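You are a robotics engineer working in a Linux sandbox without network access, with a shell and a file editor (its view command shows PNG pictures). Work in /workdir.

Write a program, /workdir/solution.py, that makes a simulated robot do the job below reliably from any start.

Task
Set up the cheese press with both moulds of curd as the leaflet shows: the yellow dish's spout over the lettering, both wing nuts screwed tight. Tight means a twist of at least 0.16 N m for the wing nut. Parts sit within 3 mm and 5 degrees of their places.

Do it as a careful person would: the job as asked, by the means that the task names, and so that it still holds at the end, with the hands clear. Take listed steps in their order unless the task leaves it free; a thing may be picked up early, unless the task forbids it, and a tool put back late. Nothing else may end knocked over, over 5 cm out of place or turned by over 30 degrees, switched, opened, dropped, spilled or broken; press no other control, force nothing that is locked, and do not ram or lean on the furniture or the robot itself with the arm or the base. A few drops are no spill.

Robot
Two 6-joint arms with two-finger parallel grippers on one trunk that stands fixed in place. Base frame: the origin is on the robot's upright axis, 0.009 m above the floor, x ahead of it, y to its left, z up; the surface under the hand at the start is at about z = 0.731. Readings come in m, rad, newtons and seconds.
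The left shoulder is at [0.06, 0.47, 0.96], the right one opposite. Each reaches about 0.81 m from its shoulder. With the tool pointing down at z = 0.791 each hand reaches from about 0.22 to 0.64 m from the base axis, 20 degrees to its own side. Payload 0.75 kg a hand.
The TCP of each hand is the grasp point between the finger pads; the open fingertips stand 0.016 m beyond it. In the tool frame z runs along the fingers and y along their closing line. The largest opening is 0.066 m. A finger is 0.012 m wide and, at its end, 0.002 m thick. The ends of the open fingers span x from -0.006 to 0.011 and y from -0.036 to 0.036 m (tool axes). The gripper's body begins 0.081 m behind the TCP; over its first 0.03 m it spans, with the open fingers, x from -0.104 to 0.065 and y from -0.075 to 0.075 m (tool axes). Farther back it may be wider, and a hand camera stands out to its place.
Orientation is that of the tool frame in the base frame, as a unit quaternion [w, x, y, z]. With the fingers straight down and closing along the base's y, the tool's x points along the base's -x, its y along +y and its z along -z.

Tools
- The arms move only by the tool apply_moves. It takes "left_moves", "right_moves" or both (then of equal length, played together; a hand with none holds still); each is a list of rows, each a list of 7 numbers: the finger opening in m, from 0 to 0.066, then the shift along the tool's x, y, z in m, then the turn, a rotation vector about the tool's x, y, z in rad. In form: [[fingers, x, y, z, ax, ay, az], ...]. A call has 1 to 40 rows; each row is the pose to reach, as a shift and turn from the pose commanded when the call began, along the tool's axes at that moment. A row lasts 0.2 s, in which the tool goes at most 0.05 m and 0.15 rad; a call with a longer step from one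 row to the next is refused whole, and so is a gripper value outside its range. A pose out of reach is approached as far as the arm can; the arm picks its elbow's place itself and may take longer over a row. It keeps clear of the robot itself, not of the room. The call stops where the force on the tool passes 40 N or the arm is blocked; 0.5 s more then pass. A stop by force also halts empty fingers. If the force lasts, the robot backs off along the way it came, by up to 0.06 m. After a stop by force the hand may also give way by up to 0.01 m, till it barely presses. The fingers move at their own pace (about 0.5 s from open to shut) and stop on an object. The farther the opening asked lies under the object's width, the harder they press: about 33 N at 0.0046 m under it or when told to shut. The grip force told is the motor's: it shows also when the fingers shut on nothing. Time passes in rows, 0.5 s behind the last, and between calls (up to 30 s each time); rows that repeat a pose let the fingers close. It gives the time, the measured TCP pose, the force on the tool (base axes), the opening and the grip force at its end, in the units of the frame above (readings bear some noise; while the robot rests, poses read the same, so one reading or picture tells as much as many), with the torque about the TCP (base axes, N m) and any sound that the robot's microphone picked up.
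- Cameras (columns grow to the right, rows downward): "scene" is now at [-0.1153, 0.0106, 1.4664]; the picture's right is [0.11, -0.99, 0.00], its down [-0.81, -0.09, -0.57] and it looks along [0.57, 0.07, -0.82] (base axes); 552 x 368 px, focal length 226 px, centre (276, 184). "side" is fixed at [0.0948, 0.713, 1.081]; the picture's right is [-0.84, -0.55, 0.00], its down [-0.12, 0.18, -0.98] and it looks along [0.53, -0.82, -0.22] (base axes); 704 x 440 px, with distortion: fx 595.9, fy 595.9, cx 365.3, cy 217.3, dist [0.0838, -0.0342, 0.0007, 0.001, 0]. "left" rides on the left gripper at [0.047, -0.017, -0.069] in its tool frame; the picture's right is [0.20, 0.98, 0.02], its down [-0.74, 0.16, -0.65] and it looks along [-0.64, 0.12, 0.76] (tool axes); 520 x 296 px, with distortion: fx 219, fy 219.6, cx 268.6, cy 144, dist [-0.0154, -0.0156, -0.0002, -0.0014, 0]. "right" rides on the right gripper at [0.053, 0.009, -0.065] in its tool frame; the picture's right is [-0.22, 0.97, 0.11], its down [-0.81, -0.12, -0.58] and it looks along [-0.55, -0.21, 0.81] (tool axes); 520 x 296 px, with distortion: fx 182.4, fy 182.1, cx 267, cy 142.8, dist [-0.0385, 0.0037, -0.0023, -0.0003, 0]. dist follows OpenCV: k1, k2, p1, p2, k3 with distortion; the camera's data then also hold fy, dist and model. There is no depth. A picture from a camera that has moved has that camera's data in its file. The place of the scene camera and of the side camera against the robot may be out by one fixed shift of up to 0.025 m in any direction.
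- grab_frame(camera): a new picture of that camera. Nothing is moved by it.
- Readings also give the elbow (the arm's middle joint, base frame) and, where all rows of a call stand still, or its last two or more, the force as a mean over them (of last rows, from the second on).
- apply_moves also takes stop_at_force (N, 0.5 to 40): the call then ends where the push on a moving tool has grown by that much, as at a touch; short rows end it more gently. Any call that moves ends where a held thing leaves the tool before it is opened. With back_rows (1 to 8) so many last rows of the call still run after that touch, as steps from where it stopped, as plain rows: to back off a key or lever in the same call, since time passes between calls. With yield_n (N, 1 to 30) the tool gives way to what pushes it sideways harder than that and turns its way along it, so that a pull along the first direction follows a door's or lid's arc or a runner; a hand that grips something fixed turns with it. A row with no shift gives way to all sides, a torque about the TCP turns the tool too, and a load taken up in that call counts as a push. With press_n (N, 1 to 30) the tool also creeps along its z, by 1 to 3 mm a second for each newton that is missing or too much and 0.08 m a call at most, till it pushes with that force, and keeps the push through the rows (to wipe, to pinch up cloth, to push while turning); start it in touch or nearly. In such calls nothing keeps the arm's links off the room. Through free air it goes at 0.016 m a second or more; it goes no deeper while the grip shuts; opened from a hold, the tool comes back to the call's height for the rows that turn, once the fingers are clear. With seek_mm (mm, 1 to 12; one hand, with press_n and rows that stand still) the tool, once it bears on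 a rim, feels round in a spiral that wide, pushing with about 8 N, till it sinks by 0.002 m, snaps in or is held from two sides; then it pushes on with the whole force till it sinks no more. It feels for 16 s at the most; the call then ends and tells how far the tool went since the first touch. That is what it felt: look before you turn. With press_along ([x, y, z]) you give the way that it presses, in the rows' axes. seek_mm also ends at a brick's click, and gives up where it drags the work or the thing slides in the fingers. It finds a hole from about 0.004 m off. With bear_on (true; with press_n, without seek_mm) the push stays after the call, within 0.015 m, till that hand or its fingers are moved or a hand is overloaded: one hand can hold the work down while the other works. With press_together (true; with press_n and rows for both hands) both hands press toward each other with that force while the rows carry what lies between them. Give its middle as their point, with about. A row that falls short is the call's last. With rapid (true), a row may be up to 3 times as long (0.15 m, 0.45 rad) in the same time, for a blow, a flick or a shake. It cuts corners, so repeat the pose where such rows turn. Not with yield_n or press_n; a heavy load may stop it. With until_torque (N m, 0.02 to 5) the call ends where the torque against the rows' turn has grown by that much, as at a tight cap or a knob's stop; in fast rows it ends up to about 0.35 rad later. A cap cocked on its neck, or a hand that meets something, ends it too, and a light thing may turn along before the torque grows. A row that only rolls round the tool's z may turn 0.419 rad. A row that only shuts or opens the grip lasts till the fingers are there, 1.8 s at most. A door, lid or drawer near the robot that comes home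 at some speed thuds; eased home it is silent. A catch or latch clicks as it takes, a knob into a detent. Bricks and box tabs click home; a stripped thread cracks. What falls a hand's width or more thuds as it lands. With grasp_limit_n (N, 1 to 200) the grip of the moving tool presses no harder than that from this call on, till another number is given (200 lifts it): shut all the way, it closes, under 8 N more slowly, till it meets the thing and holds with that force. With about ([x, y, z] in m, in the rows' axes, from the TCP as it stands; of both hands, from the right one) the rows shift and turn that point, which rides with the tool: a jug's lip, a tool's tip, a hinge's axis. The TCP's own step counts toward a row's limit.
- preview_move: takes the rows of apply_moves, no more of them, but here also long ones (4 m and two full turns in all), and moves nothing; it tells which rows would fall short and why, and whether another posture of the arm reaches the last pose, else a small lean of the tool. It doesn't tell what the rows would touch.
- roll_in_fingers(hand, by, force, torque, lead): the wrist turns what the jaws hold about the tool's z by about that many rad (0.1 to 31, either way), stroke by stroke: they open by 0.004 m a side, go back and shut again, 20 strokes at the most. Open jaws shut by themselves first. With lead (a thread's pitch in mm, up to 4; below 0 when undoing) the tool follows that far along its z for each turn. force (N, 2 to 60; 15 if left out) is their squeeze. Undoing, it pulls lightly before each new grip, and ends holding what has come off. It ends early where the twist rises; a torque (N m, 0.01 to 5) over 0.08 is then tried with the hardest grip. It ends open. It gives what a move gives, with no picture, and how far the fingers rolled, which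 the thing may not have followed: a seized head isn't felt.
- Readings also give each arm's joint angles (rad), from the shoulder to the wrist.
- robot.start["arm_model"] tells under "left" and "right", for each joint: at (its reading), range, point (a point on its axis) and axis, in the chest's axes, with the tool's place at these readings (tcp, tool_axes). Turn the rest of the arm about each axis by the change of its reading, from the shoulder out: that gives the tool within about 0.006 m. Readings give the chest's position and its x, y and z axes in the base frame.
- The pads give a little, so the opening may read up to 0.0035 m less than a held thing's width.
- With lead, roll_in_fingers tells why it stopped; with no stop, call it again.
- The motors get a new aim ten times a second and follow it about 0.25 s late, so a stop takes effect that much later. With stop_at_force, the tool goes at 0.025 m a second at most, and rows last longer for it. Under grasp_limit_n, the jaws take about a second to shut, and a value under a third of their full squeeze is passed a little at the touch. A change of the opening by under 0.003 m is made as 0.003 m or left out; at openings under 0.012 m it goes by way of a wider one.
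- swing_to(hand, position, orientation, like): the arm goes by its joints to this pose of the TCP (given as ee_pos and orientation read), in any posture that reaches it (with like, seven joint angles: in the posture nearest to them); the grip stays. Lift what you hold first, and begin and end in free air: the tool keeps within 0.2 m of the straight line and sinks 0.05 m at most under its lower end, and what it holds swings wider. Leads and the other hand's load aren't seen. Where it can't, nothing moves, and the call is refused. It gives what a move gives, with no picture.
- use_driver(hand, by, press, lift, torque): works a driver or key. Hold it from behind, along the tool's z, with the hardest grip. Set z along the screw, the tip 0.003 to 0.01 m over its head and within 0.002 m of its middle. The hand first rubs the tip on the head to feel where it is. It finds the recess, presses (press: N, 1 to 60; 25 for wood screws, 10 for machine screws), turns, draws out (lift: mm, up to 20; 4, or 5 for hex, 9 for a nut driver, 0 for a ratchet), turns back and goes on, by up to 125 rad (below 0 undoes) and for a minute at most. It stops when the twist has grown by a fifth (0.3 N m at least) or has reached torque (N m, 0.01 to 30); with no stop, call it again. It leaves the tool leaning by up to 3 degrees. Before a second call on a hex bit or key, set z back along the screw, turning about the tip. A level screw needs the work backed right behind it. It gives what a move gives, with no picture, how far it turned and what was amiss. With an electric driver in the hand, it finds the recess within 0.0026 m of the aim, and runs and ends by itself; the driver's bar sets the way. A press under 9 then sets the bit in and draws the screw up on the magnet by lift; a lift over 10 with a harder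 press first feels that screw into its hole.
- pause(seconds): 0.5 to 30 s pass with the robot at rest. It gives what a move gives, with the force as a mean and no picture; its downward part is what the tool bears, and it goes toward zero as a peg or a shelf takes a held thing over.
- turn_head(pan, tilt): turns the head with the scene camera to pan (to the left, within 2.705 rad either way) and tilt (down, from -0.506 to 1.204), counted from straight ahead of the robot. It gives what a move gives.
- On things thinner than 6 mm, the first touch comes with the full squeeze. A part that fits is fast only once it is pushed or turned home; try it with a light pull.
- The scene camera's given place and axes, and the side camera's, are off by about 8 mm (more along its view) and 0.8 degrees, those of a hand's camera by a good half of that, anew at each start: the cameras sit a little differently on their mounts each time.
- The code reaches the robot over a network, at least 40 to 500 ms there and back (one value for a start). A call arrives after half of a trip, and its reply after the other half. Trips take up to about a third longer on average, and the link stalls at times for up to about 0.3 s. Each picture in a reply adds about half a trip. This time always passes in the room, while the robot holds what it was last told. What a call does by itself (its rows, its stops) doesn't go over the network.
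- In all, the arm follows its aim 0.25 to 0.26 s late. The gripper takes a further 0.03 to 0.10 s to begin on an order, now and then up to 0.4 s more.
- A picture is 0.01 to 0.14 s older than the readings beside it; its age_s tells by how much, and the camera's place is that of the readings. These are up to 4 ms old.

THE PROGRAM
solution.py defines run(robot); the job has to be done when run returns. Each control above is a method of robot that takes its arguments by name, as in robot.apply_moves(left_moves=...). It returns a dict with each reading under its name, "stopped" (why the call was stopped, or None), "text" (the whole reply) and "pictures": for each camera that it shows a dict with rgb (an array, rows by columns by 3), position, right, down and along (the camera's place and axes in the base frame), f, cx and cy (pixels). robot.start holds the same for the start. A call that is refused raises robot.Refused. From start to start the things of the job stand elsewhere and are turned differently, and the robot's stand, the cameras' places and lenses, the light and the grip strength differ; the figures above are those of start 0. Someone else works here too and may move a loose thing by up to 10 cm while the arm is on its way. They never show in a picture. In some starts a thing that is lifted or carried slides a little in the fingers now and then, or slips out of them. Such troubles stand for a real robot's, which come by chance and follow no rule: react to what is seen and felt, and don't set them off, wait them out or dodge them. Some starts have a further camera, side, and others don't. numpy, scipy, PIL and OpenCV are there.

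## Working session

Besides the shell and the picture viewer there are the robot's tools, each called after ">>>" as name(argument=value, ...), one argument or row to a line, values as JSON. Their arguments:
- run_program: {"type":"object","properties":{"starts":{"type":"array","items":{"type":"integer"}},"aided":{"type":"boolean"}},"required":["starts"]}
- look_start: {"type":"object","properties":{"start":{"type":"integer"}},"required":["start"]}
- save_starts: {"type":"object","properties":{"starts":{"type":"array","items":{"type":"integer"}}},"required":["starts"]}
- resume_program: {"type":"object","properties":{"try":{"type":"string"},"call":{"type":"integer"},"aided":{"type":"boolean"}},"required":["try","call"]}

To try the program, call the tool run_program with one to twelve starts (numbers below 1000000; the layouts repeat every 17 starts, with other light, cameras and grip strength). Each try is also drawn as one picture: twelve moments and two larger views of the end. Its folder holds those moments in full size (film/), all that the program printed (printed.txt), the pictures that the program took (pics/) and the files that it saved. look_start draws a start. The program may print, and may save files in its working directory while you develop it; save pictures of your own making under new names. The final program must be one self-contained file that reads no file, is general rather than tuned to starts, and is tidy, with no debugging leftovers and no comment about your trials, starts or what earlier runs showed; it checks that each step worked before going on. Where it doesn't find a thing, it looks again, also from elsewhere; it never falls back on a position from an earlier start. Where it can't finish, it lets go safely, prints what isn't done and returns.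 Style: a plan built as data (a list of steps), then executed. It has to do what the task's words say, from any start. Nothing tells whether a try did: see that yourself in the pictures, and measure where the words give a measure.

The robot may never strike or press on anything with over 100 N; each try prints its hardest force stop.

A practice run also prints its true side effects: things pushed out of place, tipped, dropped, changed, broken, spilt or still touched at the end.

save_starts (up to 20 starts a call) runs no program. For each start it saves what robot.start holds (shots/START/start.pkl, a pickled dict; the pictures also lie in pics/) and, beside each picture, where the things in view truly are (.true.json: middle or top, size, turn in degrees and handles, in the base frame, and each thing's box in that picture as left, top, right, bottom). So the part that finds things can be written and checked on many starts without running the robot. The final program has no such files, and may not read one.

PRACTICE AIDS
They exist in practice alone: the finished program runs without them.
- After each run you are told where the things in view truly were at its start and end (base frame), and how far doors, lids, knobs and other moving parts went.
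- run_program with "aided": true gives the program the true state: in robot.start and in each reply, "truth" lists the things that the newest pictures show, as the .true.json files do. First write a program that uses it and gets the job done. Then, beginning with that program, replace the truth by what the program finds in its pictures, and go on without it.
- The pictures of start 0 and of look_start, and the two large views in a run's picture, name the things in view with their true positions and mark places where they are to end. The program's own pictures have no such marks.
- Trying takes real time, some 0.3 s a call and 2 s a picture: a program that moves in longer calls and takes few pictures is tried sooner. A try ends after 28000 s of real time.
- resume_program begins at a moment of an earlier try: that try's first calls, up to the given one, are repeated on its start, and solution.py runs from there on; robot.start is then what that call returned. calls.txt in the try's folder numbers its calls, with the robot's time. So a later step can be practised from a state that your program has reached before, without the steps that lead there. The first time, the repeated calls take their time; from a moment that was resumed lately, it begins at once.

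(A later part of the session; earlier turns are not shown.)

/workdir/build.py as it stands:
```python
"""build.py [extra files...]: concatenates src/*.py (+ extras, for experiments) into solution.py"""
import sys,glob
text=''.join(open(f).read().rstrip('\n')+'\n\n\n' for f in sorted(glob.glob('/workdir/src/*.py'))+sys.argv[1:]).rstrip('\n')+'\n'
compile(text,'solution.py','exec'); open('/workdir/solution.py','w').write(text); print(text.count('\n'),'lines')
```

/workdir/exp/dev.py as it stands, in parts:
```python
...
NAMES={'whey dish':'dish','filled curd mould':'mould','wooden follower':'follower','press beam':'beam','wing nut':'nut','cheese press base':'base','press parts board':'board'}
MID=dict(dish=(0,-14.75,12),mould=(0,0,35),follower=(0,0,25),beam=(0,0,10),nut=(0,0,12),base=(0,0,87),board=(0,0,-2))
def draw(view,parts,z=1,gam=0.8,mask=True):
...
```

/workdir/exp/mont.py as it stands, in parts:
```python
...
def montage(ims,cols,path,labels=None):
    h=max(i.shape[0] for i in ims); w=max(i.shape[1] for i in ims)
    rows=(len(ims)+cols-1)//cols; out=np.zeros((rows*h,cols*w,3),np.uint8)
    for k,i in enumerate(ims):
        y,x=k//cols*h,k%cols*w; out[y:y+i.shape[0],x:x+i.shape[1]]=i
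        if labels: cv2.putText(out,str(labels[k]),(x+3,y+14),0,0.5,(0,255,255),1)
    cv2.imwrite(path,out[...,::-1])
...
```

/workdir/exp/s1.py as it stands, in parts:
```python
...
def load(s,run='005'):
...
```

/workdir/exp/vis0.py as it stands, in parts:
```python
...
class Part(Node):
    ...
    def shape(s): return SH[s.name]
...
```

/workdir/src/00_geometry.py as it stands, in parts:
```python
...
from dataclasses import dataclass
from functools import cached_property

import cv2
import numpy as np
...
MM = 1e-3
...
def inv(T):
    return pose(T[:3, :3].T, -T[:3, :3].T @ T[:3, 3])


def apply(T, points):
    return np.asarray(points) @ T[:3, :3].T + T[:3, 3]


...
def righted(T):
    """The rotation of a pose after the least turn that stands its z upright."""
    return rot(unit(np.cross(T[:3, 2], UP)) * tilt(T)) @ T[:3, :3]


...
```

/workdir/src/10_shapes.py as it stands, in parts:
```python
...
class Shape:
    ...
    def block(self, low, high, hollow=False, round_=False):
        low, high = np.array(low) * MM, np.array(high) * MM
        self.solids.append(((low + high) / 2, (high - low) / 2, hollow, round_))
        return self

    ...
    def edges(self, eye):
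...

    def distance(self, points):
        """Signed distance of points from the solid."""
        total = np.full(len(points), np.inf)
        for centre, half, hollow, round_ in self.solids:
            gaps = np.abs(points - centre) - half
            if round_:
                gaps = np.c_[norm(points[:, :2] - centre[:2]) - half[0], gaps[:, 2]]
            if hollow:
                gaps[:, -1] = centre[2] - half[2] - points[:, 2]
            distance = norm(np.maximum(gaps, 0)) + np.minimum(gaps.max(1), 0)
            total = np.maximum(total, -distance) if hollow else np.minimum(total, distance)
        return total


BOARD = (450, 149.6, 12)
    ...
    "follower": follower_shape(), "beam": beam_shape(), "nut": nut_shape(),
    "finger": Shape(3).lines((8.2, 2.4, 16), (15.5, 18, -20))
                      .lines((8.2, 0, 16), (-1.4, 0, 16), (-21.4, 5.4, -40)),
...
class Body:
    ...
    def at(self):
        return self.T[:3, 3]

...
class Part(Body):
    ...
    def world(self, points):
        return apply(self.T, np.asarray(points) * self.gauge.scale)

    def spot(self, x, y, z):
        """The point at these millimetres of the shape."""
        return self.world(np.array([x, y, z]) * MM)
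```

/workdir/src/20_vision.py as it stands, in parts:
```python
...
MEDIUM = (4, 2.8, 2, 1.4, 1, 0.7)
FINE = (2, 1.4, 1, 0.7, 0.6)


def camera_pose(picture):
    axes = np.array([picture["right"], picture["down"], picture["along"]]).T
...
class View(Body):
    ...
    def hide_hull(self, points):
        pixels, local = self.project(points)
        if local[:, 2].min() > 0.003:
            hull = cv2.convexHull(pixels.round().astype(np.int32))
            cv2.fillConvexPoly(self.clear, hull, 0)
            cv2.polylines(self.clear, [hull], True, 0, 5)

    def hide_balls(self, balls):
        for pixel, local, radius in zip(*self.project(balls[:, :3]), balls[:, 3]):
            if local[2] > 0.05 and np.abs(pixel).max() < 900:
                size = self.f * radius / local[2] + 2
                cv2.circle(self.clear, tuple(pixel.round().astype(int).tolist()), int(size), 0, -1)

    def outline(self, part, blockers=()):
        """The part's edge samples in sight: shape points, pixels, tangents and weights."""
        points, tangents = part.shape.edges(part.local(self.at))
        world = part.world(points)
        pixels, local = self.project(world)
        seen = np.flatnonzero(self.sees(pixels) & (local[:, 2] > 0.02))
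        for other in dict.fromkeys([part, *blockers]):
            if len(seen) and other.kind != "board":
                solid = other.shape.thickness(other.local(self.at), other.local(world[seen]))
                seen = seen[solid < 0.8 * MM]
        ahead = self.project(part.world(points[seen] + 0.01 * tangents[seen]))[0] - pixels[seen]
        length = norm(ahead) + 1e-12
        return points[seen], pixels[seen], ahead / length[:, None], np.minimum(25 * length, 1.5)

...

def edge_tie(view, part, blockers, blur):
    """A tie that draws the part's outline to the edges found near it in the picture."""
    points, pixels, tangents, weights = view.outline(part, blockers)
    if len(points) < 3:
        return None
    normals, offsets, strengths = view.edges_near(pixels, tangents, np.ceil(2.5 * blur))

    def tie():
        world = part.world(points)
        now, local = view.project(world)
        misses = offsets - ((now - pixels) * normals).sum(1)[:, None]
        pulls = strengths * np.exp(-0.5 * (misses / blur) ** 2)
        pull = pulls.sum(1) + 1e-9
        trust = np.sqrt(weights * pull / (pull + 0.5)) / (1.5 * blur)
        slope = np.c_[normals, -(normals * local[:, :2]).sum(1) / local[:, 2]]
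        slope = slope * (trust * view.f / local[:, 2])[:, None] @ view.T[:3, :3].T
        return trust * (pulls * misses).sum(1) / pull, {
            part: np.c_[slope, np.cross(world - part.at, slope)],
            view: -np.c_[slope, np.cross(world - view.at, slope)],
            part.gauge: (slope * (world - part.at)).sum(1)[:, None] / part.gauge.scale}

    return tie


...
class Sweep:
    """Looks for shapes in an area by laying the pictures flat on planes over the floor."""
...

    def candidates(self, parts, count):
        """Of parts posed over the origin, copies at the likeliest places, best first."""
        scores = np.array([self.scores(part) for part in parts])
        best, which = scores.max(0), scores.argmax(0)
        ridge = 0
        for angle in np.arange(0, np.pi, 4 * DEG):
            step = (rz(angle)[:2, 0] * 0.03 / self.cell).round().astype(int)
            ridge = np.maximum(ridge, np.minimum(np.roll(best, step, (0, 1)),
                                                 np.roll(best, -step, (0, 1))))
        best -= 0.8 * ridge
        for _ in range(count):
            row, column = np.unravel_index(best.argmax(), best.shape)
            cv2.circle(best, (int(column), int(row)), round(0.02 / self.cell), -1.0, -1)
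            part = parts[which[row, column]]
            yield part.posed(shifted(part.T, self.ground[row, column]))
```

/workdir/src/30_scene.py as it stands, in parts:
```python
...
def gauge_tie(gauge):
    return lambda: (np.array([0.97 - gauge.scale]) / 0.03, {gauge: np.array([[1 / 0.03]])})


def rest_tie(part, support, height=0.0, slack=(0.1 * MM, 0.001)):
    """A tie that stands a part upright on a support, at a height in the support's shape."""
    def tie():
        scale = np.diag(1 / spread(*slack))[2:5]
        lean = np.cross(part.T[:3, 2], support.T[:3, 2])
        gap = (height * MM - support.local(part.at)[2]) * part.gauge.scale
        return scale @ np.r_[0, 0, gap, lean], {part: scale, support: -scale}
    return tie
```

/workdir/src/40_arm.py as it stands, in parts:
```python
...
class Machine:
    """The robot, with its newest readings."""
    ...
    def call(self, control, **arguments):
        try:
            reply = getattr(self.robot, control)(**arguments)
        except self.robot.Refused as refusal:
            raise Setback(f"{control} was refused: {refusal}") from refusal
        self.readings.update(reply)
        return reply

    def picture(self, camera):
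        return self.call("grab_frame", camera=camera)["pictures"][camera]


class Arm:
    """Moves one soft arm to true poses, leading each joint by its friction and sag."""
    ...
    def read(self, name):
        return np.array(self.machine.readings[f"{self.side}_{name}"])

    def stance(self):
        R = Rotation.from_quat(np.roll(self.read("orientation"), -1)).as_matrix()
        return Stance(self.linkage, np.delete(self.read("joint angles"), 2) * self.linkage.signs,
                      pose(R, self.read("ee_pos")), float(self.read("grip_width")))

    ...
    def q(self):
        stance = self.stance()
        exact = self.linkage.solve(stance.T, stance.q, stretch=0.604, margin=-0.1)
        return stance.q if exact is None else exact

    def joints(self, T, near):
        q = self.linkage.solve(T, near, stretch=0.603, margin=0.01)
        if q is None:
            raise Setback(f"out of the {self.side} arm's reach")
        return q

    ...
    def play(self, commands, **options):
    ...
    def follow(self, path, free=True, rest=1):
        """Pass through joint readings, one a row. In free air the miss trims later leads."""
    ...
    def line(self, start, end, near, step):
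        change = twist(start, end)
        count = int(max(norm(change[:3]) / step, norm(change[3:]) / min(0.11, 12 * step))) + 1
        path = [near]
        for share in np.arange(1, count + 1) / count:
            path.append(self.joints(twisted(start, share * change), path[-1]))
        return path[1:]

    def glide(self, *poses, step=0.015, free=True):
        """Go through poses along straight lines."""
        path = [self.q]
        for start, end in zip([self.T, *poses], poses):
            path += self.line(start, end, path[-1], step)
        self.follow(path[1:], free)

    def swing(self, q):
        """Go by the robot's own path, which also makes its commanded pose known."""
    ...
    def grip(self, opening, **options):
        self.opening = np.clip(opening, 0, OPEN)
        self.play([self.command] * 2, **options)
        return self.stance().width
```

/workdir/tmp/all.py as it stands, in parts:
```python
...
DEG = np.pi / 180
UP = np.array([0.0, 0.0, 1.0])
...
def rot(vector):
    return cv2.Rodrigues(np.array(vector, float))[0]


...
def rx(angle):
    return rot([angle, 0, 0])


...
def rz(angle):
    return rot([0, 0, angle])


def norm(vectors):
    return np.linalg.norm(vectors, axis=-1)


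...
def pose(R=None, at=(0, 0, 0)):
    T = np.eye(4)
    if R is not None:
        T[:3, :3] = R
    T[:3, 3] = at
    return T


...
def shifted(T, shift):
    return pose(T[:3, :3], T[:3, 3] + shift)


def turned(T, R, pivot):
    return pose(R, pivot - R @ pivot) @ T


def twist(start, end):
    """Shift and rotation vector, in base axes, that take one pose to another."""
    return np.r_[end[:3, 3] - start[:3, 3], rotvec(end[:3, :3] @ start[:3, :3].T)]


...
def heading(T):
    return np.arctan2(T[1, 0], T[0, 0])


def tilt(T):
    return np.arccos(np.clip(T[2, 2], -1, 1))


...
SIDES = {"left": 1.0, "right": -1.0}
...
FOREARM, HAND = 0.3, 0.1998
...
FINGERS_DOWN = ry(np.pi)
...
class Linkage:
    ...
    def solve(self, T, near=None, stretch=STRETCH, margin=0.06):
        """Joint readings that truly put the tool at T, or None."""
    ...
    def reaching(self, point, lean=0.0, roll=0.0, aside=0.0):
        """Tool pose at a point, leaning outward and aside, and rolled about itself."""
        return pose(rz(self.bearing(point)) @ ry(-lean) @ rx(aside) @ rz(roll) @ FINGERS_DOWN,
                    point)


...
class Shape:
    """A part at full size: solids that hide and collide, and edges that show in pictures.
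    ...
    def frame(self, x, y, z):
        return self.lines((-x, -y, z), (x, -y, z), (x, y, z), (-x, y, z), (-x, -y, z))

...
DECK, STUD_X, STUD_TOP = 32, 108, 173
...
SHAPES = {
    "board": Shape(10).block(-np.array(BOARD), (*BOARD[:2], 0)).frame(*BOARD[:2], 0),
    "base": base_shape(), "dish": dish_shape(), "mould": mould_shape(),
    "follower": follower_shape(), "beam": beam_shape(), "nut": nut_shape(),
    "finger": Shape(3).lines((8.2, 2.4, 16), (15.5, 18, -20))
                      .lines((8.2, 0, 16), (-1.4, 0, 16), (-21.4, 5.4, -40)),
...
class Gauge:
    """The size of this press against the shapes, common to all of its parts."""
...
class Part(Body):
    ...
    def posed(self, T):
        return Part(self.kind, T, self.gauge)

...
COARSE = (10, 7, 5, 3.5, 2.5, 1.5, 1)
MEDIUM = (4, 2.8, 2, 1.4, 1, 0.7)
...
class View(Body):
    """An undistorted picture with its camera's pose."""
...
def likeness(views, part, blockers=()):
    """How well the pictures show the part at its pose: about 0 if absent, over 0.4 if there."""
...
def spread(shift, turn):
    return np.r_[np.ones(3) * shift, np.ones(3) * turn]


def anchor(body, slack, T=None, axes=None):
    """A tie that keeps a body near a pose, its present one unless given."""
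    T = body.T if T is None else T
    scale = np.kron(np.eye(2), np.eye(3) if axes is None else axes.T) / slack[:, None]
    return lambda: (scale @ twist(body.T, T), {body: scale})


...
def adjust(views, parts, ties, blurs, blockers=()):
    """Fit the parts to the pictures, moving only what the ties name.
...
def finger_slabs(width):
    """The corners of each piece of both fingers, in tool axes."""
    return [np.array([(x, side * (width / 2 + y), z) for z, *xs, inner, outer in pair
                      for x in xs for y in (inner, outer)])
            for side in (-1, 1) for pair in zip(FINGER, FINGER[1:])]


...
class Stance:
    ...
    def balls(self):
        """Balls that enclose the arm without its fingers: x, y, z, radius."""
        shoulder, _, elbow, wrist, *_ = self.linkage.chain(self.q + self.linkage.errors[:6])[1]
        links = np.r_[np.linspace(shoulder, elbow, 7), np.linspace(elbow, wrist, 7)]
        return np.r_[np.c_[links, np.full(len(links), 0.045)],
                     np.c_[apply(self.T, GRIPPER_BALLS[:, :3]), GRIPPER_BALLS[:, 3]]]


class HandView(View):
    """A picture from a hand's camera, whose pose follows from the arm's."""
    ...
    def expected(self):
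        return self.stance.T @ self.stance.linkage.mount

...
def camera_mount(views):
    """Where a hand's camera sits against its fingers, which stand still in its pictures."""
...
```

>>> run_program(
  starts=[0],
  aided=true,
)

```text
start 0: the program ran to its end; ended at 127 s after 79 calls; force stops 0; side effects: none; picture: runs/008_start0/film.png
truly, at the start (base frame, m): whey dish middle [0.437, 0.109, 0.752], turned -144.0 degrees; filled curd mould middle [0.558, -0.497, 0.776], turned -4.0 degrees; wooden follower middle [0.721, 0.275, 0.767], turned 86.0 degrees; filled curd mould middle [0.621, 0.184, 0.776], turned 15.0 degrees; wooden follower middle [0.47, -0.366, 0.767], turned -145.0 degrees; press beam middle [0.696, -0.257, 0.752], turned 104.0 degrees; wing nut middle [0.58, -0.372, 0.754], turned 117.0 degrees; wing nut middle [0.632, -0.436, 0.754], turned -148.0 degrees; cheese press base middle [0.559, -0.155, 0.827], turned -90.0 degrees; press parts board middle [0.598, -0.156, 0.741], turned -90.0 degrees
truly, at the end (base frame, m): whey dish middle [0.437, 0.109, 0.752], turned -144.0 degrees; filled curd mould middle [0.558, -0.497, 0.776], turned -4.0 degrees; wooden follower middle [0.721, 0.275, 0.767], turned 86.0 degrees; filled curd mould middle [0.621, 0.184, 0.776], turned 15.0 degrees; wooden follower middle [0.47, -0.366, 0.767], turned -145.0 degrees; press beam middle [0.696, -0.257, 0.752], turned 104.0 degrees; wing nut middle [0.58, -0.372, 0.754], turned 117.0 degrees; wing nut middle [0.632, -0.436, 0.754], turned -148.0 degrees; cheese press base middle [0.559, -0.155, 0.827], turned -90.0 degrees; press parts board middle [0.598, -0.156, 0.741], turned -90.0 degrees; leaflet middle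 [0.87, -0.21, 0.864], turned -88.0 degrees
clock: 1.9
left_ee_pos: [0.347, 0.0517, 0.9648]
left_orientation: [-0.008, 0.003, 1.0, 0.01]
left_force: [-2.9, 5.2, -1.7]
left_moment: [-0.06, -0.09, 0.0]
left_grip_width: 0.0659
left_grasp_force: 0.1
left_joint angles: [0.969, 0.572, 0.0, 1.051, 0.002, 1.543, 0.963]
left_elbow: [0.18, 0.2948, 1.1801]
right_ee_pos: [0.5206, -0.2972, 0.9759]
right_orientation: [0.052, -0.176, 0.983, 0.01]
right_force: [-10.7, -3.8, -3.0]
right_moment: [0.11, -0.17, -0.01]
right_grip_width: 0.0659
right_grasp_force: 0.1
right_joint angles: [0.36, 0.407, 0.0, 1.29, 0.002, 1.34, 0.003]
right_elbow: [0.2221, -0.4089, 1.2119]
right joints allow a turn about the tool's z of: [2.967, -2.967]
chest position: [0.0001, 0.0, 0.96]
chest axes: [[1.0, 0.0, 0.0], [0.0, 1.0, 0.0], [0.0, 0.0, 1.0]]
head pan, tilt: [0.115, 0.962]
same mean [-2.8 -0.1 -9.  -8.2 19.9 -5.1] std [0. 0. 0. 0. 0. 0.] dstd [0. 0. 0. 0. 0. 0.]
   y [-0.1 -0.1 -0.1 -0.1 -0.1 -0.1 -0.1 -0.1]
   rz [-5.1 -5.1 -5.1 -5.1 -5.1 -5.1 -5.1 -5.1]
other mean [-2.8 -0.1 -8.9 -7.9 17.9 -5.2] std [0. 0. 0. 0. 0. 0.] dstd [0. 0. 0. 0. 0. 0.]
   y [-0.1 -0.1 -0.1 -0.1 -0.1]
   rz [-5.2 -5.2 -5.2 -5.2 -5.2]
tiny mean [-2.8 -0.1 -8.9 -7.9 17.9 -5.2] std [0. 0. 0. 0. 0. 0.] dstd [0. 0. 0. 0. 0. 0.]
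   y [-0.1 -0.1 -0.1 -0.1 -0.1 -0.1 -0.1 -0.1 -0.1 -0.1 -0.1 -0.1]
   rz [-5.2 -5.2 -5.2 -5.2 -5.2 -5.2 -5.2 -5.2 -5.2 -5.2 -5.2 -5.2]
0.3mm mean [-3.  -0.2 -8.8 -8.1 19.4 -5.1] std [0.2 0.1 0.2 0.2 1.2 0. ] dstd [0.2 0.1 0.2 0.2 1.  0. ]
   y [-0.1 -0.1 -0.1 -0.1 -0.2 -0.2 -0.2 -0.2 -0.2 -0.1 -0.  -0. ]
   rz [-5.2 -5.2 -5.2 -5.2 -5.1 -5.1 -5.1 -5.1 -5.1 -5.1 -5.1 -5.1]
0.3mm+rest mean [-3.1 -0.  -8.3 -8.2 19.9 -5.1] std [0. 0. 0. 0. 0. 0.] dstd [0. 0. 0. 0. 0. 0.]
   y [-0. -0. -0. -0. -0. -0. -0. -0. -0. -0. -0. -0.]
   rz [-5.1 -5.1 -5.1 -5.1 -5.1 -5.1 -5.1 -5.1 -5.1 -5.1 -5.1 -5.1]
out and back 20mm mean [ -0.6   1.  -14.5 -16.   29.5  -1.7] std [0.6 0.5 1.6 1.1 3.  0.7] dstd [1.  0.6 2.3 1.8 4.5 0.5]
   y [ 0.6  0.6  0.4  0.8  1.8  1.7  1.  -0.1  1.2  1.   0.4  0.8  1.3  1.6  1.7  1.5]
   rz [-3.4 -3.4 -1.5 -1.4 -1.4 -1.4 -1.4 -1.3 -1.4 -1.4 -1.4 -1.4 -1.4 -1.4 -1.4 -1.4]
decaying mean [ -1.1  -0.  -13.3  -9.9  27.6  -1.1] std [1.  0.6 1.8 3.1 4.1 2.4] dstd [1.6 1.  2.4 3.7 5.4 3.5]
   y [-0.1 -1.2  0.9 -0.2  0.7  0.3 -0.2  0.6 -0.6 -0.  -0.3  0.1]
   rz [-1.3 -3.2  5.2  0.7 -1.2 -3.  -1.  -3.   1.  -1.  -3.1 -2.9]
```

```bash
cd /workdir && cat > exp/e4.py <<'E'
def run(robot):
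    np.set_printoptions(precision=1,suppress=True,linewidth=200)
    m=Machine(robot); a=Arm(m,'right'); L=a.linkage; rng=np.random.default_rng(0); D={0:[],1:[]}
    for p,lean in(((.45,-.4,.95),0),((.52,-.3,.97),0),((.66,-.3,.98),.5),((.35,-.5,.93),0)):
        T=L.reaching(np.array(p),lean); a.swing(L.solve(shifted(T,.05*UP)))
        for k in range(4):
            G=shifted(T,rng.normal(0,.002,3)); a.glide(shifted(G,.025*UP),G,step=.008); out=''
            for i in range(7):
                e=twist(a.T,G)[:3]; out+=f' {norm(e[:2])*1e3:.1f}'
                if norm(e[:2])<.00035: break
                e[2]=0; z=a.T[:3,2]; e[2]=-e[:2]@z[:2]/z[2]; R=rot(np.cross(z,e)/HAND)
                if k%2: a.follow([a.joints(turned(a.T,R,a.T[:3,3]-HAND*z),a.q)],rest=0)
                else: a.play([turned(a.command,R,a.command[:3,3]-HAND*a.command[:3,2])])
            G=a.T; out+=' | '
            for i in range(3):
                a.play([shifted(a.command,-.003*UP)]); e=twist(G,a.T)[:3]*1e3; out+=f' {e}'
            print(k%2,out)
    print(m.readings['clock'])
E
python build.py exp/e4.py
```

```text
893 lines
```

>>> run_program(
  starts=[0],
  aided=true,
)

```text
start 0: the program ran to its end; ended at 143 s after 131 calls; force stops 0; side effects: none; picture: runs/009_start0/film.png
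truly, at the start (base frame, m): whey dish middle [0.437, 0.109, 0.752], turned -144.0 degrees; filled curd mould middle [0.558, -0.497, 0.776], turned -4.0 degrees; wooden follower middle [0.721, 0.275, 0.767], turned 86.0 degrees; filled curd mould middle [0.621, 0.184, 0.776], turned 15.0 degrees; wooden follower middle [0.47, -0.366, 0.767], turned -145.0 degrees; press beam middle [0.696, -0.257, 0.752], turned 104.0 degrees; wing nut middle [0.58, -0.372, 0.754], turned 117.0 degrees; wing nut middle [0.632, -0.436, 0.754], turned -148.0 degrees; cheese press base middle [0.559, -0.155, 0.827], turned -90.0 degrees; press parts board middle [0.598, -0.156, 0.741], turned -90.0 degrees
truly, at the end (base frame, m): whey dish middle [0.437, 0.109, 0.752], turned -144.0 degrees; filled curd mould middle [0.558, -0.497, 0.776], turned -4.0 degrees; wooden follower middle [0.721, 0.275, 0.767], turned 86.0 degrees; filled curd mould middle [0.621, 0.184, 0.776], turned 15.0 degrees; wooden follower middle [0.47, -0.366, 0.767], turned -145.0 degrees; press beam middle [0.696, -0.257, 0.752], turned 104.0 degrees; wing nut middle [0.58, -0.372, 0.754], turned 117.0 degrees; wing nut middle [0.632, -0.436, 0.754], turned -148.0 degrees; cheese press base middle [0.559, -0.155, 0.827], turned -90.0 degrees; press parts board middle [0.598, -0.156, 0.741], turned -90.0 degrees
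0  1.5 0.2 |  [-0.5  0.1 -2.6] [-1.5  0.1 -5.4] [-1.  -0.  -8.2]
1  0.8 0.6 1.0 0.9 0.9 0.9 0.8 |  [-0.7 -0.1 -2.2] [-0.3 -0.3 -4.1] [ 0.  -0.4 -7.2]
0  0.8 0.8 0.6 0.7 0.1 |  [-0.6  0.  -2.2] [-1.5 -0.2 -5.1] [-0.5 -0.2 -8.1]
1  0.7 0.7 0.7 1.1 0.8 0.6 0.8 |  [1.6 0.3 0. ] [ 2.9  0.  -1.9] [ 3.4  0.1 -5.1]
0  2.5 1.3 1.2 1.1 0.6 0.6 0.1 |  [-0.4  0.1 -3.2] [ 0.2  0.1 -4.3] [-1.1 -0.4 -8.7]
1  0.9 0.7 0.6 0.9 0.8 0.8 2.1 |  [-1.3 -0.8 -1.8] [-0.9 -0.6 -4.2] [-0.4 -0.4 -4.7]
0  2.1 0.2 |  [-0.4 -0.3 -0.9] [-0.2  0.1 -2.6] [-0.4  0.3 -6. ]
1  0.2 |  [ 0.1  0.  -2.7] [ 0.1 -0.1 -4.7] [ 0.1  0.2 -8. ]
0  0.7 0.8 0.5 0.3 |  [-0.2 -0.  -1.3] [-0.1  0.2 -2.2] [ 0.   0.2 -6.2]
1  1.3 0.8 1.2 2.5 0.6 0.3 |  [-0.1 -0.1 -2.8] [ 0.7  0.4 -3.1] [ 0.9  0.2 -6.2]
0  0.9 1.0 0.2 |  [ 0.5 -0.  -1.3] [ 0.5  0.1 -2.7] [ 0.7 -0.  -5.1]
1  0.7 0.8 0.9 0.8 0.2 |  [1.  0.  0.1] [ 0.6  0.  -3.4] [ 0.1 -0.4 -7.6]
0  0.8 0.7 0.5 1.0 0.4 0.4 0.4 |  [ 1.7 -0.1 -1. ] [ 2.8 -0.3 -3.6] [ 3.1 -0.5 -6.3]
1  0.7 0.8 0.3 |  [ 1.2  0.  -1.3] [ 1.5  0.5 -5.2] [ 1.   0.4 -8.3]
0  0.5 0.6 0.3 |  [ 1.1  0.  -2.4] [ 0.5 -0.1 -4.8] [-0.5  0.4 -8.7]
1  1.2 0.7 0.6 0.5 0.5 0.1 |  [-0.7  0.3 -2. ] [ 0.5 -0.1 -4. ] [ 1.1  0.  -6.6]
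143.3
```

```bash
cd /workdir
cat > exp/s5.py <<'E'
from s1 import *
import json
for s in range(17):
    T={}
    for f in glob.glob(f'/workdir/shots/{s}/pics/*.true.json'):
        for t in json.load(open(f))['things']:
            if t['name'] not in NAMES: T[t['name']]=(t.get('size'),t.get('yaw'),t.get('centre') or t.get('top'))
    if s<4: print(s,T)
ims=[]
for s in(15,2):
    L,sv,V,tp,Tb,Ta,sc=pickle.load(open(f'/workdir/tmp/cal{s}.pkl','rb'))
    t=[t for x in pickle.load(open(f'/workdir/runs/005_start{s}/data.pkl','rb'))['shots'] for t in x['truth'] if t['name']=='leaflet'][0]
    SHAPES['leaflet']=Shape(8).frame(210,157,0)
    p=Part('leaflet',pose(rz(t['yaw']*DEG)@rx(55*DEG),t['centre']),Gauge(1.)); W=[sv]+V
    adjust(W,[p],[anchor(p,spread(.05,.2))],COARSE)
    print(t,p.at,tilt(p.T)/DEG,heading(p.T)/DEG,likeness(W,p),Tb[:3,3])
    for h in(148,152,155,158,161):
        SHAPES['leaflet']=Shape(8).frame(210,h,0); q=p.posed(p.T); adjust(W,[q],[anchor(q,spread(.05,.2))],MEDIUM); print(h,likeness(W,q),q.at*1e3,tilt(q.T)/DEG)
    ims+=[draw(v,[p],mask=False)[:296,:520] for v in(sv,V[9])]
montage(ims,2,'/workdir/tmp/m.png')
E
cd exp && python s5.py
```

```text
0 {}
1 {}
2 {}
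3 {}
{'name': 'leaflet', 'centre': [0.818, 0.008, 0.867], 'size': [0.42, 0.193, 0.265], 'yaw': -90.0, 'tilt': 0, 'foot_top_z': [0.734, 0.999]} [0.79 0.01 0.87] 60.06774235150923 -89.92645609023792 0.8463459974650884 [0.53 0.   0.75]
148 0.8775277244733879 [789.6    8.15 866.35] 59.8704643447281
152 0.9080388902228516 [791.74   8.08 869.06] 59.88602239591346
155 0.84800280458347 [792.69   8.14 872.68] 60.06785009162958
158 0.8440036518438293 [794.21   8.14 875.23] 60.07579935521757
161 0.8481428508624491 [795.7    8.13 877.8 ] 60.08117081207657
{'name': 'leaflet', 'centre': [0.793, -0.276, 0.868], 'size': [0.42, 0.193, 0.265], 'yaw': -97.0, 'tilt': 0, 'foot_top_z': [0.735, 1.001]} [ 0.78 -0.27  0.88] 59.211312358388824 -96.35620812889843 0.8345630281788297 [ 0.54 -0.21  0.75]
148 0.8679181196820317 [ 777.39 -268.48  870.48] 59.72446042988911
152 0.9030941083911315 [ 780.15 -268.75  873.07] 59.38523362932065
155 0.8473754648794506 [ 781.52 -268.89  876.08] 59.4248742625482
158 0.8389874341158912 [ 782.43 -269.05  879.06] 59.724270759409386
161 0.837860910081422 [ 783.82 -269.27  881.63] 59.790315816363446
```

View /workdir/tmp/m.png

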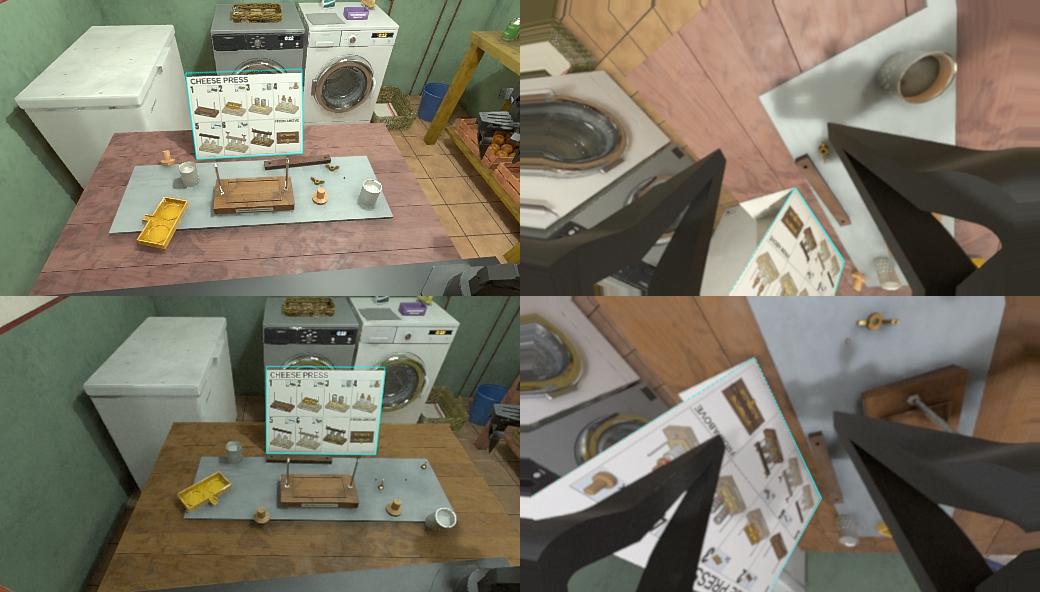

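```bash
cd /workdir && python - <<'E'
s=open('src/10_shapes.py').read()
s=s.replace('''    "finger": Shape(3)''','''    "leaflet": Shape(10).block((-210, -152, -170), (210, 152, 0)).frame(210, 152, 0),
    "finger": Shape(3)''')
s=s.replace('''    def spot(self, x, y, z):''','''    def distance(self, points):
        return self.shape.distance(self.local(points)) * self.gauge.scale

    def spot(self, x, y, z):''')
open('src/10_shapes.py','w').write(s)
s=open('src/20_vision.py').read()
s=s.replace('''def edge_tie(''','''def bond(part, support, slack):
    """A tie that keeps a part near the pose that it now has on its support."""
    relative, scale = inv(support.T) @ part.T, np.diag(1 / slack)

    def tie():
        goal, carried = support.T @ relative, np.eye(6)
        carried[:3, 3:] = np.cross(goal[:3, 3] - support.at, np.eye(3))
        return scale @ twist(part.T, goal), {part: scale, support: -scale @ carried}

    return tie


def edge_tie(''')
open('src/20_vision.py','w').write(s)
s=open('src/30_scene.py').read()
s=s[:s.index('def rest_tie')]+'''# How each kind may rest: turn about its x, height of its origin, and the headings to try.
RESTS = {
    "dish": [(0, 0, range(0, 360, 6))],
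    "beam": [(0, 0, range(0, 180, 2))],
    "mould": [(0, 0, [0]), (20, 2, range(0, 360, 45))],
    "follower": [(0, 0, [0]), (21, 2, range(0, 360, 45))],
    "nut": [(0, 0, range(0, 180, 12))],
}
COUNTS = {"dish": 1, "beam": 1, "mould": 2, "follower": 2, "nut": 2}
CONVINCING = {"dish": 0.55, "beam": 0.62, "mould": 0.42, "follower": 0.45, "nut": 0.35}
FLAT = np.array([0.02, 0.02, 0.2 * MM, 0.002, 0.002, 0.3])
LOOSE = np.array([0.02, 0.02, 0.008, 0.2, 0.2, 0.3])


def around(point, reach):
    return np.c_[point[:2] - reach, point[:2] + reach]


def level(height):
    return lambda grid: np.full(grid.shape[:-1], height)


def find_press(overview):
    """The board and the base in a picture from the head, and how alike they look."""
    found = []
    headings = np.arange(-120, -59, 2) * DEG
    boards = [Part("board", pose(rz(angle)), Gauge(0.965)) for angle in headings]
    for board in Sweep([overview], [(0.15, 1), (-0.9, 0.9)], level(0.75), 6 * MM).best(boards, 6):
        board.gauge = gauge = Gauge(0.965)
        slack = np.array([0.03, 0.03, 0.01, 0.01, 0.01, 0.1])
        adjust([overview], [board], [anchor(board, slack), gauge_tie(gauge)], MEDIUM)
        board.T = pose(righted(board.T), board.at)
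        sweep = Sweep([overview], around(board.at, np.array([0.2, 0.4])), level(board.at[2]), 4 * MM)
        for base in sweep.best([Part("base", pose(rz(angle)), gauge) for angle in headings], 2):
            adjust([overview], [base], [anchor(base, FLAT)], MEDIUM)
            base.T = pose(righted(base.T), [*base.at[:2], board.at[2]])
            found.append((likeness([overview], board, [base]) * likeness([overview], base),
                          board, base))
    return max(found, key=lambda entry: entry[0])


class Scene:
    """What is known of the things on the table."""

    def __init__(self, board, base):
        self.board, self.base, self.gauge = board, base, board.gauge
        self.parts = [base]
        self.leaflet = None

    def calibrate(self, overview, views, rough):
        """Fit both arms and the known parts to all pictures at once."""
        things = [self.board, *self.parts]
        ties = [anchor(overview, spread(0.012, 0.015)), gauge_tie(self.gauge),
                anchor(self.board, np.array([0.1, 0.1, 0.03, 1e-4, 1e-4, 0.3])),
                *map(linkage_tie, {view.stance.linkage for view in views}),
                *(view.tie for view in views)]
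        for part in self.parts:
            flat = tilt(part.T) < 3 * DEG and abs(part.at[2] - self.board.at[2]) < 3 * MM
            if flat:
                part.T = pose(righted(part.T), [*part.at[:2], self.board.at[2]])
            ties.append(bond(part, self.board, FLAT if flat else LOOSE))
        if rough:
            held = [anchor(thing, spread(0.003, 0.005)) for thing in things]
            adjust(views, things, ties + held, (16, 12, 10, 8, 6, 5, 4), self.parts)
        adjust([overview, *views], things, ties, MEDIUM if rough else FINE, self.parts)

    def floor(self, grid):
        """Height of the board or table under points, eased over the board's edge."""
        local = self.board.local(np.insert(grid[..., :2], 2, self.board.at[2], axis=-1))
        beyond = (np.abs(local[..., :2]) - np.array(BOARD[:2]) * MM).max(-1)
        return self.board.at[2] - BOARD[2] * MM * np.clip(beyond / 0.04 + 0.5, 0, 1)

    def find_leaflet(self, views):
        sheets = [Part("leaflet", self.board.T @ pose(rx(60 * DEG), (x, 0.24, 0.12)), Gauge(1))
                  for x in np.arange(-0.15, 0.16, 0.05)]
        for sheet in sheets:
            adjust(views, [sheet], [anchor(sheet, FLAT * 3)], COARSE)
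        self.leaflet = max(sheets, key=lambda sheet: likeness(views, sheet))

    def search(self, kind, views, area, known):
        """Parts of a kind that the pictures show besides the known ones, best first."""
        sweep = Sweep([view.without([self.board, self.leaflet, *known]) for view in views],
                      area, self.floor, 2.5 * MM)
        rests = [Part(kind, pose(rz(angle * DEG) @ rx(turn * DEG), UP * height * MM), self.gauge)
                 for turn, height, headings in RESTS[kind] for angle in headings]
        guesses = list(sweep.best(rests, 3 * COUNTS[kind]))
        if kind == "dish":
            guesses += [dish.posed(dish.T @ pose(rz(np.pi))) for dish in guesses]
        scores = {}
        for part in guesses:
            near = [view for view in views if len(view.outline(part)[0]) > 8]
            adjust(near, [part], [anchor(part, LOOSE)], FINE if kind == "nut" else MEDIUM, known)
            scores[part] = likeness(near, part, known)
        found = []
        for part in sorted(guesses, key=scores.get, reverse=True):
            if scores[part] > CONVINCING[kind] and self.has_room(part, known + found):
                found.append(part)
        return found

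    def has_room(self, part, others):
        points = part.world(part.shape.points)
        core = points + 0.3 * (points.mean(0) - points)
        return (min(other.distance(core).min() for other in [self.board, *others]) > -2 * MM
                and all(norm(part.at - other.at) > 0.02 for other in others
                        if other.kind == part.kind))


'''
open('src/30_scene.py','w').write(s)
s=open('src/20_vision.py').read()
s=s.replace('def candidates(self, parts, count)','def best(self, parts, count)')
s=s.replace('''    def outline(self, part, blockers=()):''','''    def without(self, parts):
        """A copy in which these parts are hidden; of the board, only its edges."""
        view = copy(self)
        view.clear = self.clear.copy()
        for part in parts:
            if part.kind == "board":
                rim = part.world(part.shape.points - 4 * MM * UP)
                view.hide_balls(np.insert(rim, 3, 6 * MM, axis=1))
                continue
            for centre, half, _, round_ in part.shape.solids:
                view.hide_hull(part.world(centre + half * (DRUM if round_ else CUBE)))
        return view

    def outline(self, part, blockers=()):''')
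s=s.replace('''FINE = (2, 1.4, 1, 0.7, 0.6)
''','''FINE = (2, 1.4, 1, 0.7, 0.6)
CUBE = np.array(list(product((-1, 1), repeat=3)))
DRUM = np.array([rz(angle * DEG) @ (1, 0, z) for angle in range(0, 360, 30) for z in (-1, 1)])
''')
open('src/20_vision.py','w').write(s)
s=open('src/00_geometry.py').read()
s=s.replace('from functools import cached_property\n','from functools import cached_property\nfrom itertools import product\n')
open('src/00_geometry.py','w').write(s)
E
cat > exp/s6.py <<'E'
from dev import *
from s1 import load
def survey(s,run='005'):
    S,L,sv,V,tp=load(s,run); sc,board,base=find_press(sv); W=Scene(board,base); W.calibrate(sv,V,True); W.find_leaflet([sv])
    for kind,n in COUNTS.items(): W.parts+=W.search(kind,[sv]+V,around(board.at-(.02,0,0),np.array([.28,.58])),W.parts)[:n]
    W.calibrate(sv,V,False); return W,L,sv,V,tp,sc
if __name__=='__main__':
  for s in(0,1,2,4,5,9,10,15,16):
    t0=time.time(); W,L,sv,V,tp,sc=survey(s)
    A=np.array([p.spot(*MID[p.kind]) for p in W.parts]); B=np.array([min((t.t['centre'] for t in tp if t.kind==p.kind),key=lambda c:norm(c-a)) for p,a in zip(W.parts,A)])
    R=Rotation.align_vectors(B-B.mean(0),A-A.mean(0))[0]; E=R.apply(A-A.mean(0))-(B-B.mean(0))
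    print(s,round(time.time()-t0),round(sc,2),len(W.parts),round(likeness([sv],W.leaflet),2),' '.join(f'{p.kind[:2]}{norm(e)*1e3:.1f}/{likeness([sv]+V,p,W.parts):.2f}' for p,e in zip(W.parts,E)),R.as_rotvec()/DEG)
    pickle.dump((W,L),open(f'/workdir/tmp/w{s}.pkl','wb'))
E
cd exp && python s6.py
```

```text
0 22 0.49 9 0.93 ba0.8/0.78 di1.0/0.77 be0.5/0.85 mo0.4/0.67 mo1.0/0.67 fo0.3/0.78 fo0.3/0.65 nu0.6/0.63 nu0.3/0.54 [0.03 0.11 0.69]
1 23 0.49 9 0.94 ba0.8/0.74 di1.0/0.75 be0.7/0.88 mo0.5/0.71 mo0.9/0.70 fo0.9/0.70 fo0.3/0.61 nu0.1/0.63 nu0.4/0.52 [-0.05 -0.05 -0.39]
2 22 0.49 9 0.92 ba0.6/0.72 di1.3/0.74 be1.4/0.78 mo1.3/0.65 mo10.2/0.56 fo2.4/0.81 fo1.6/0.70 nu2.3/0.55 nu2.8/0.36 [ 0.07 -0.49 -0.22]
4 22 0.46 9 0.92 ba0.6/0.75 di1.2/0.76 be0.4/0.84 mo1.1/0.68 mo0.5/0.65 fo0.4/0.72 fo0.9/0.71 nu0.5/0.60 nu0.5/0.54 [-0.01 -0.19 -0.54]
5 23 0.45 9 0.92 ba1.1/0.73 di0.6/0.74 be0.7/0.87 mo0.6/0.67 mo0.8/0.63 fo0.4/0.75 fo0.5/0.67 nu0.3/0.57 nu0.8/0.54 [0.01 0.01 0.36]
9 22 0.47 9 0.94 ba1.0/0.74 di0.7/0.76 be0.3/0.78 mo0.3/0.69 mo0.4/0.65 fo0.4/0.80 fo0.7/0.79 nu0.4/0.50 nu0.4/0.50 [0.06 0.   0.13]
10 22 0.42 9 0.93 ba1.0/0.73 di0.6/0.77 be0.9/0.85 mo1.1/0.68 mo0.4/0.66 fo0.6/0.75 fo0.4/0.68 nu0.5/0.62 nu0.8/0.52 [ 0.02 -0.04  0.02]
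15 23 0.54 9 0.94 ba1.4/0.73 di0.9/0.75 be0.2/0.81 mo0.4/0.69 mo1.7/0.65 fo0.2/0.82 fo1.2/0.61 nu0.8/0.60 nu0.9/0.52 [-0.01 -0.03 -0.05]
16 23 0.52 9 0.91 ba0.4/0.72 di0.6/0.77 be0.2/0.83 mo0.7/0.68 mo0.1/0.64 fo0.7/0.73 fo0.8/0.74 nu0.7/0.58 nu0.3/0.48 [ 0.05 -0.17  0.34]
```

```bash
cd /workdir && cat > src/50_eyes.py <<'E'
# -------------------------------------------------------------------- looking

# Poses of the right hand about its shoulder, mirrored for the left one:
# distance, bearing, height, and the tool's lean, roll and lean aside.
PARK = (0.32, -25, 1.03, 0, 0, 0)
SURVEY = [(0.42, -5, 0.99, 0, 5, 0), (0.55, 3, 0.98, 10, 70, 0), (0.60, 24, 1.0, 25, 145, 0),
          (0.50, 42, 1.0, 10, 60, -20), (0.34, 25, 0.99, 15, -25, 0), (0.53, 45, 1.0, 0, -45, 0),
          (0.62, 43, 1.0, 30, -135, 0), (0.48, 15, 0.99, 0, -80, 20)]


def station(arm, distance, bearing, height, lean, roll, aside):
    mirror = -SIDES[arm.side] * DEG
    point = arm.linkage.shoulder * [1, 1, 0] + rz(mirror * bearing) @ (distance, 0, height)
    return arm.joints(arm.linkage.reaching(point, lean * DEG, mirror * roll, mirror * aside), None)


class Eyes:
    """Takes pictures and keeps the scene up to date."""

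    def __init__(self, machine, arms):
        self.machine, self.arms = machine, arms
        self.scene = None

    def hide_arms(self, view, own=None):
        for arm in self.arms:
            stance = arm.stance()
            for slab in finger_slabs(stance.width):
                view.hide_hull(apply(stance.T, slab))
            if arm is not own:
                view.hide_balls(stance.balls())
        return view

    def overview(self):
        return self.hide_arms(View(self.machine.picture("scene")))

    def view(self, arm):
        view = HandView(self.machine.picture(arm.side), arm.stance())
        view.T = view.expected()
        return self.hide_arms(view, arm)

    def tour(self, arm):
        views = []
        for stop in SURVEY:
            arm.swing(station(arm, *stop))
            self.machine.call("pause", seconds=0.5)
            views.append(HandView(self.machine.picture(arm.side), arm.stance()))
        arm.swing(station(arm, *PARK))
        arm.linkage.mount = camera_mount(views)
        for view in views:
            view.T = view.expected()
            for slab in finger_slabs(view.stance.width):
                view.hide_hull(apply(view.stance.T, slab))
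        return views

    def survey(self):
        for arm in self.arms:
            arm.glide(shifted(arm.T, UP * max(1.04 - arm.T[2, 3], 0)), step=0.03)
        for arm in self.arms:
            arm.swing(station(arm, *PARK))
        self.machine.call("turn_head", pan=-0.1, tilt=0.82)
        overview = self.overview()
        score, board, base = find_press(overview)
        views = [view for arm in self.arms for view in self.tour(arm)]
        self.scene = scene = Scene(board, base)
        scene.calibrate(overview, views, rough=True)
        scene.find_leaflet([overview])
        area = around(board.at - (0.02, 0, 0), np.array([0.28, 0.58]))
        for kind, count in COUNTS.items():
            scene.parts += scene.search(kind, [overview, *views], area, scene.parts)[:count]
        scene.calibrate(overview, views, rough=False)
E
cat > exp/harness.py <<'E'
import pickle,os,time
np.set_printoptions(precision=1,suppress=True,linewidth=200,legacy='1.25')
NAMES={'whey dish':'dish','filled curd mould':'mould','wooden follower':'follower','press beam':'beam','wing nut':'nut','cheese press base':'base','press parts board':'board'}
MID=dict(dish=(0,-14.75,12),mould=(0,0,35),follower=(0,0,25),beam=(0,0,10),nut=(0,0,12),base=(0,0,87),board=(0,0,-2))
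class Rec:
    def __init__(s,robot): s.r=robot; s.n=0; s.start=robot.start; s.Refused=robot.Refused; s.truth=robot.start.get('truth'); s.log=open('log.txt','w')
    def __getattr__(s,name):
        def f(**k):
            s.n+=1; r=getattr(s.r,name)(**k); s.truth=r.get('truth',s.truth)
            if name!='grab_frame':
                h=k.get('hand') or ('left' if 'left_moves' in k else 'right')
                print(s.n,name,h,{a:(len(b) if 'moves' in a else b) for a,b in k.items() if a not in('hand','like','orientation','position')},*[r.get(a) for a in('clock','stopped',h+'_ee_pos',h+'_force',h+'_moment',h+'_grip_width',h+'_grasp_force')],[l for l in r['text'].split('\n') if not l.startswith(('left','right','chest','head','clock'))],file=s.log,flush=True)
            return r
        return f
class Pick(pickle.Pickler):
    def persistent_id(s,o):
        if isinstance(o,Rec): return 'robot'
        if (isinstance(o,type) or type(o).__name__=='function') and globals().get(o.__name__) is o and o.__module__==Rec.__module__: return o.__name__
        if isinstance(o,Shape): return ('shape',[k for k in SHAPES if SHAPES[k] is o][0])
class Unpick(pickle.Unpickler):
    def persistent_load(s,i): return REC if i=='robot' else SHAPES[i[1]] if isinstance(i,tuple) else globals()[i]
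def dump(o,path):
    with open(path,'wb') as f: Pick(f).dump(o)
def checkpoint(state):
    dump(state,f'state{REC.n}.pkl'); print('checkpoint',REC.n)
def begin(robot):
    """returns the restored state when resuming, else None"""
    global REC; REC=Rec(robot)
    if robot.start.get('clock',1)>0:
        run,n=open('/workdir/tmp/resume.txt').read().split(); REC.n=int(n)
        return Unpick(open(f'/workdir/runs/{run}/state{n}.pkl','rb')).load()
def truth(kind): return [(t['centre'],t['yaw'],t['tilt']) for t in REC.truth or [] if NAMES.get(t['name'])==kind]
def draw(view,parts,z=2,gam=0.8):
    im=cv2.resize((255*(view.image/255)**gam).astype(np.uint8),None,fx=z,fy=z,interpolation=cv2.INTER_CUBIC)
    for p in parts:
        L,uv,t,w=view.outline(p,parts)
        for u,tt in zip(uv,t):
            a=((u+.5)*z-.5)*16; cv2.line(im,tuple((a-tt*10).astype(int).tolist()),tuple((a+tt*10).astype(int).tolist()),(0,255,255),1,cv2.LINE_AA,4)
    return im
def snap(view,parts,name=''): cv2.imwrite(f'v{REC.n:04d}{name}.jpg',draw(view,parts)[...,::-1])
E
cat > exp/e5.py <<'E'
def run(robot):
    eyes=begin(robot)
    if eyes is None:
        m=Machine(REC); eyes=Eyes(m,[Arm(m,h) for h in SIDES]); eyes.survey(); checkpoint(eyes)
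    m=eyes.machine; a=eyes.arms[1]; L=a.linkage; W=eyes.scene; base=W.base
    nut=min((p for p in W.parts if p.kind=='nut'),key=lambda p:p.at[0])
    G=min((pose(rz(k)@FINGERS_DOWN,(0,0,.0185)) for k in(0,np.pi)),key=lambda G:abs(a.joints(nut.T@G,None)[5]))
    a.swing(L.solve(shifted(nut.T@G,.08*UP))); a.opening=.045; a.glide(shifted(nut.T@G,.035*UP))
    v=eyes.view(a); T0=nut.T; adjust([v],[nut],[anchor(nut,np.array([.01,.01,.001,.01,.01,.2]))],COARSE); snap(v,[nut]); print('nut',twist(T0,nut.T)*1e3,likeness([v],nut))
    a.glide(shifted(nut.T@G,.008*UP),step=.006); a.glide(nut.T@G,step=.003); print('at grasp',twist(nut.T@G,a.T)*1e3)
    print('width',a.grip(0)); rel=inv(a.T)@nut.T
    a.glide(shifted(a.T,.2*UP),step=.03)
    nut.T=a.T@rel; v=eyes.view(a); adjust([v],[nut],[anchor(nut,spread(.003,.1))],MEDIUM); snap(v,[nut]); rel=inv(a.T)@nut.T; print('in hand',twist(inv(G),rel)*1e3,likeness([v],nut),truth('nut'))
    top=lambda:base.spot(STUD_X,0,STUD_TOP)
    R=righted(L.reaching(top(),0,1.5)@rel); goal=lambda h:pose(R,top()+h*UP)@inv(rel)
    a.swing(L.solve(goal(.05))); a.glide(goal(.012),step=.008)
    v=eyes.view(a); T0=top(); nut.T=a.T@rel; adjust([v],[nut,base],[anchor(nut,spread(.001,.03)),anchor(base,spread(.003,.003))],MEDIUM,[nut]); snap(v,[nut,base]); rel=inv(a.T)@nut.T
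    print('stud',(top()-T0)*1e3,twist(inv(G),rel)*1e3)
    def align(n=6):
        for i in range(n):
            e=top()-(a.T@rel)[:3,3]
            if norm(e[:2])<.0004: break
            e[2]=0; z=a.T[:3,2]; a.play([turned(a.command,rot(np.cross(z,e)/HAND),a.command[:3,3]-HAND*a.command[:3,2])])
    def state(t):
        v=eyes.view(a); nut.T=a.T@rel; snap(v,[nut,base]); print(REC.n,t,((a.T@rel)[:3,3]-top())*1e3,a.read('force'),a.read('moment')*1e3,a.read('grip_width'),truth('nut')[:1],truth('base'))
    a.glide(goal(.003),step=.003); align(); checkpoint((eyes,nut,rel)); state('above')
    for i in range(4):
        a.play([shifted(a.command,-.002*UP)]); align(2); state('down')
    for i in range(8):
        a.play([a.command@pose(rz(k*.15)) for k in(1,2,3)]); state('turn')
    a.grip(.04); state('open')
    r=m.call('roll_in_fingers',hand='right',by=12.56,lead=1.25); print(r['text']); state('rolled')
E
python build.py exp/harness.py exp/e5.py
```

```text
1150 lines
```

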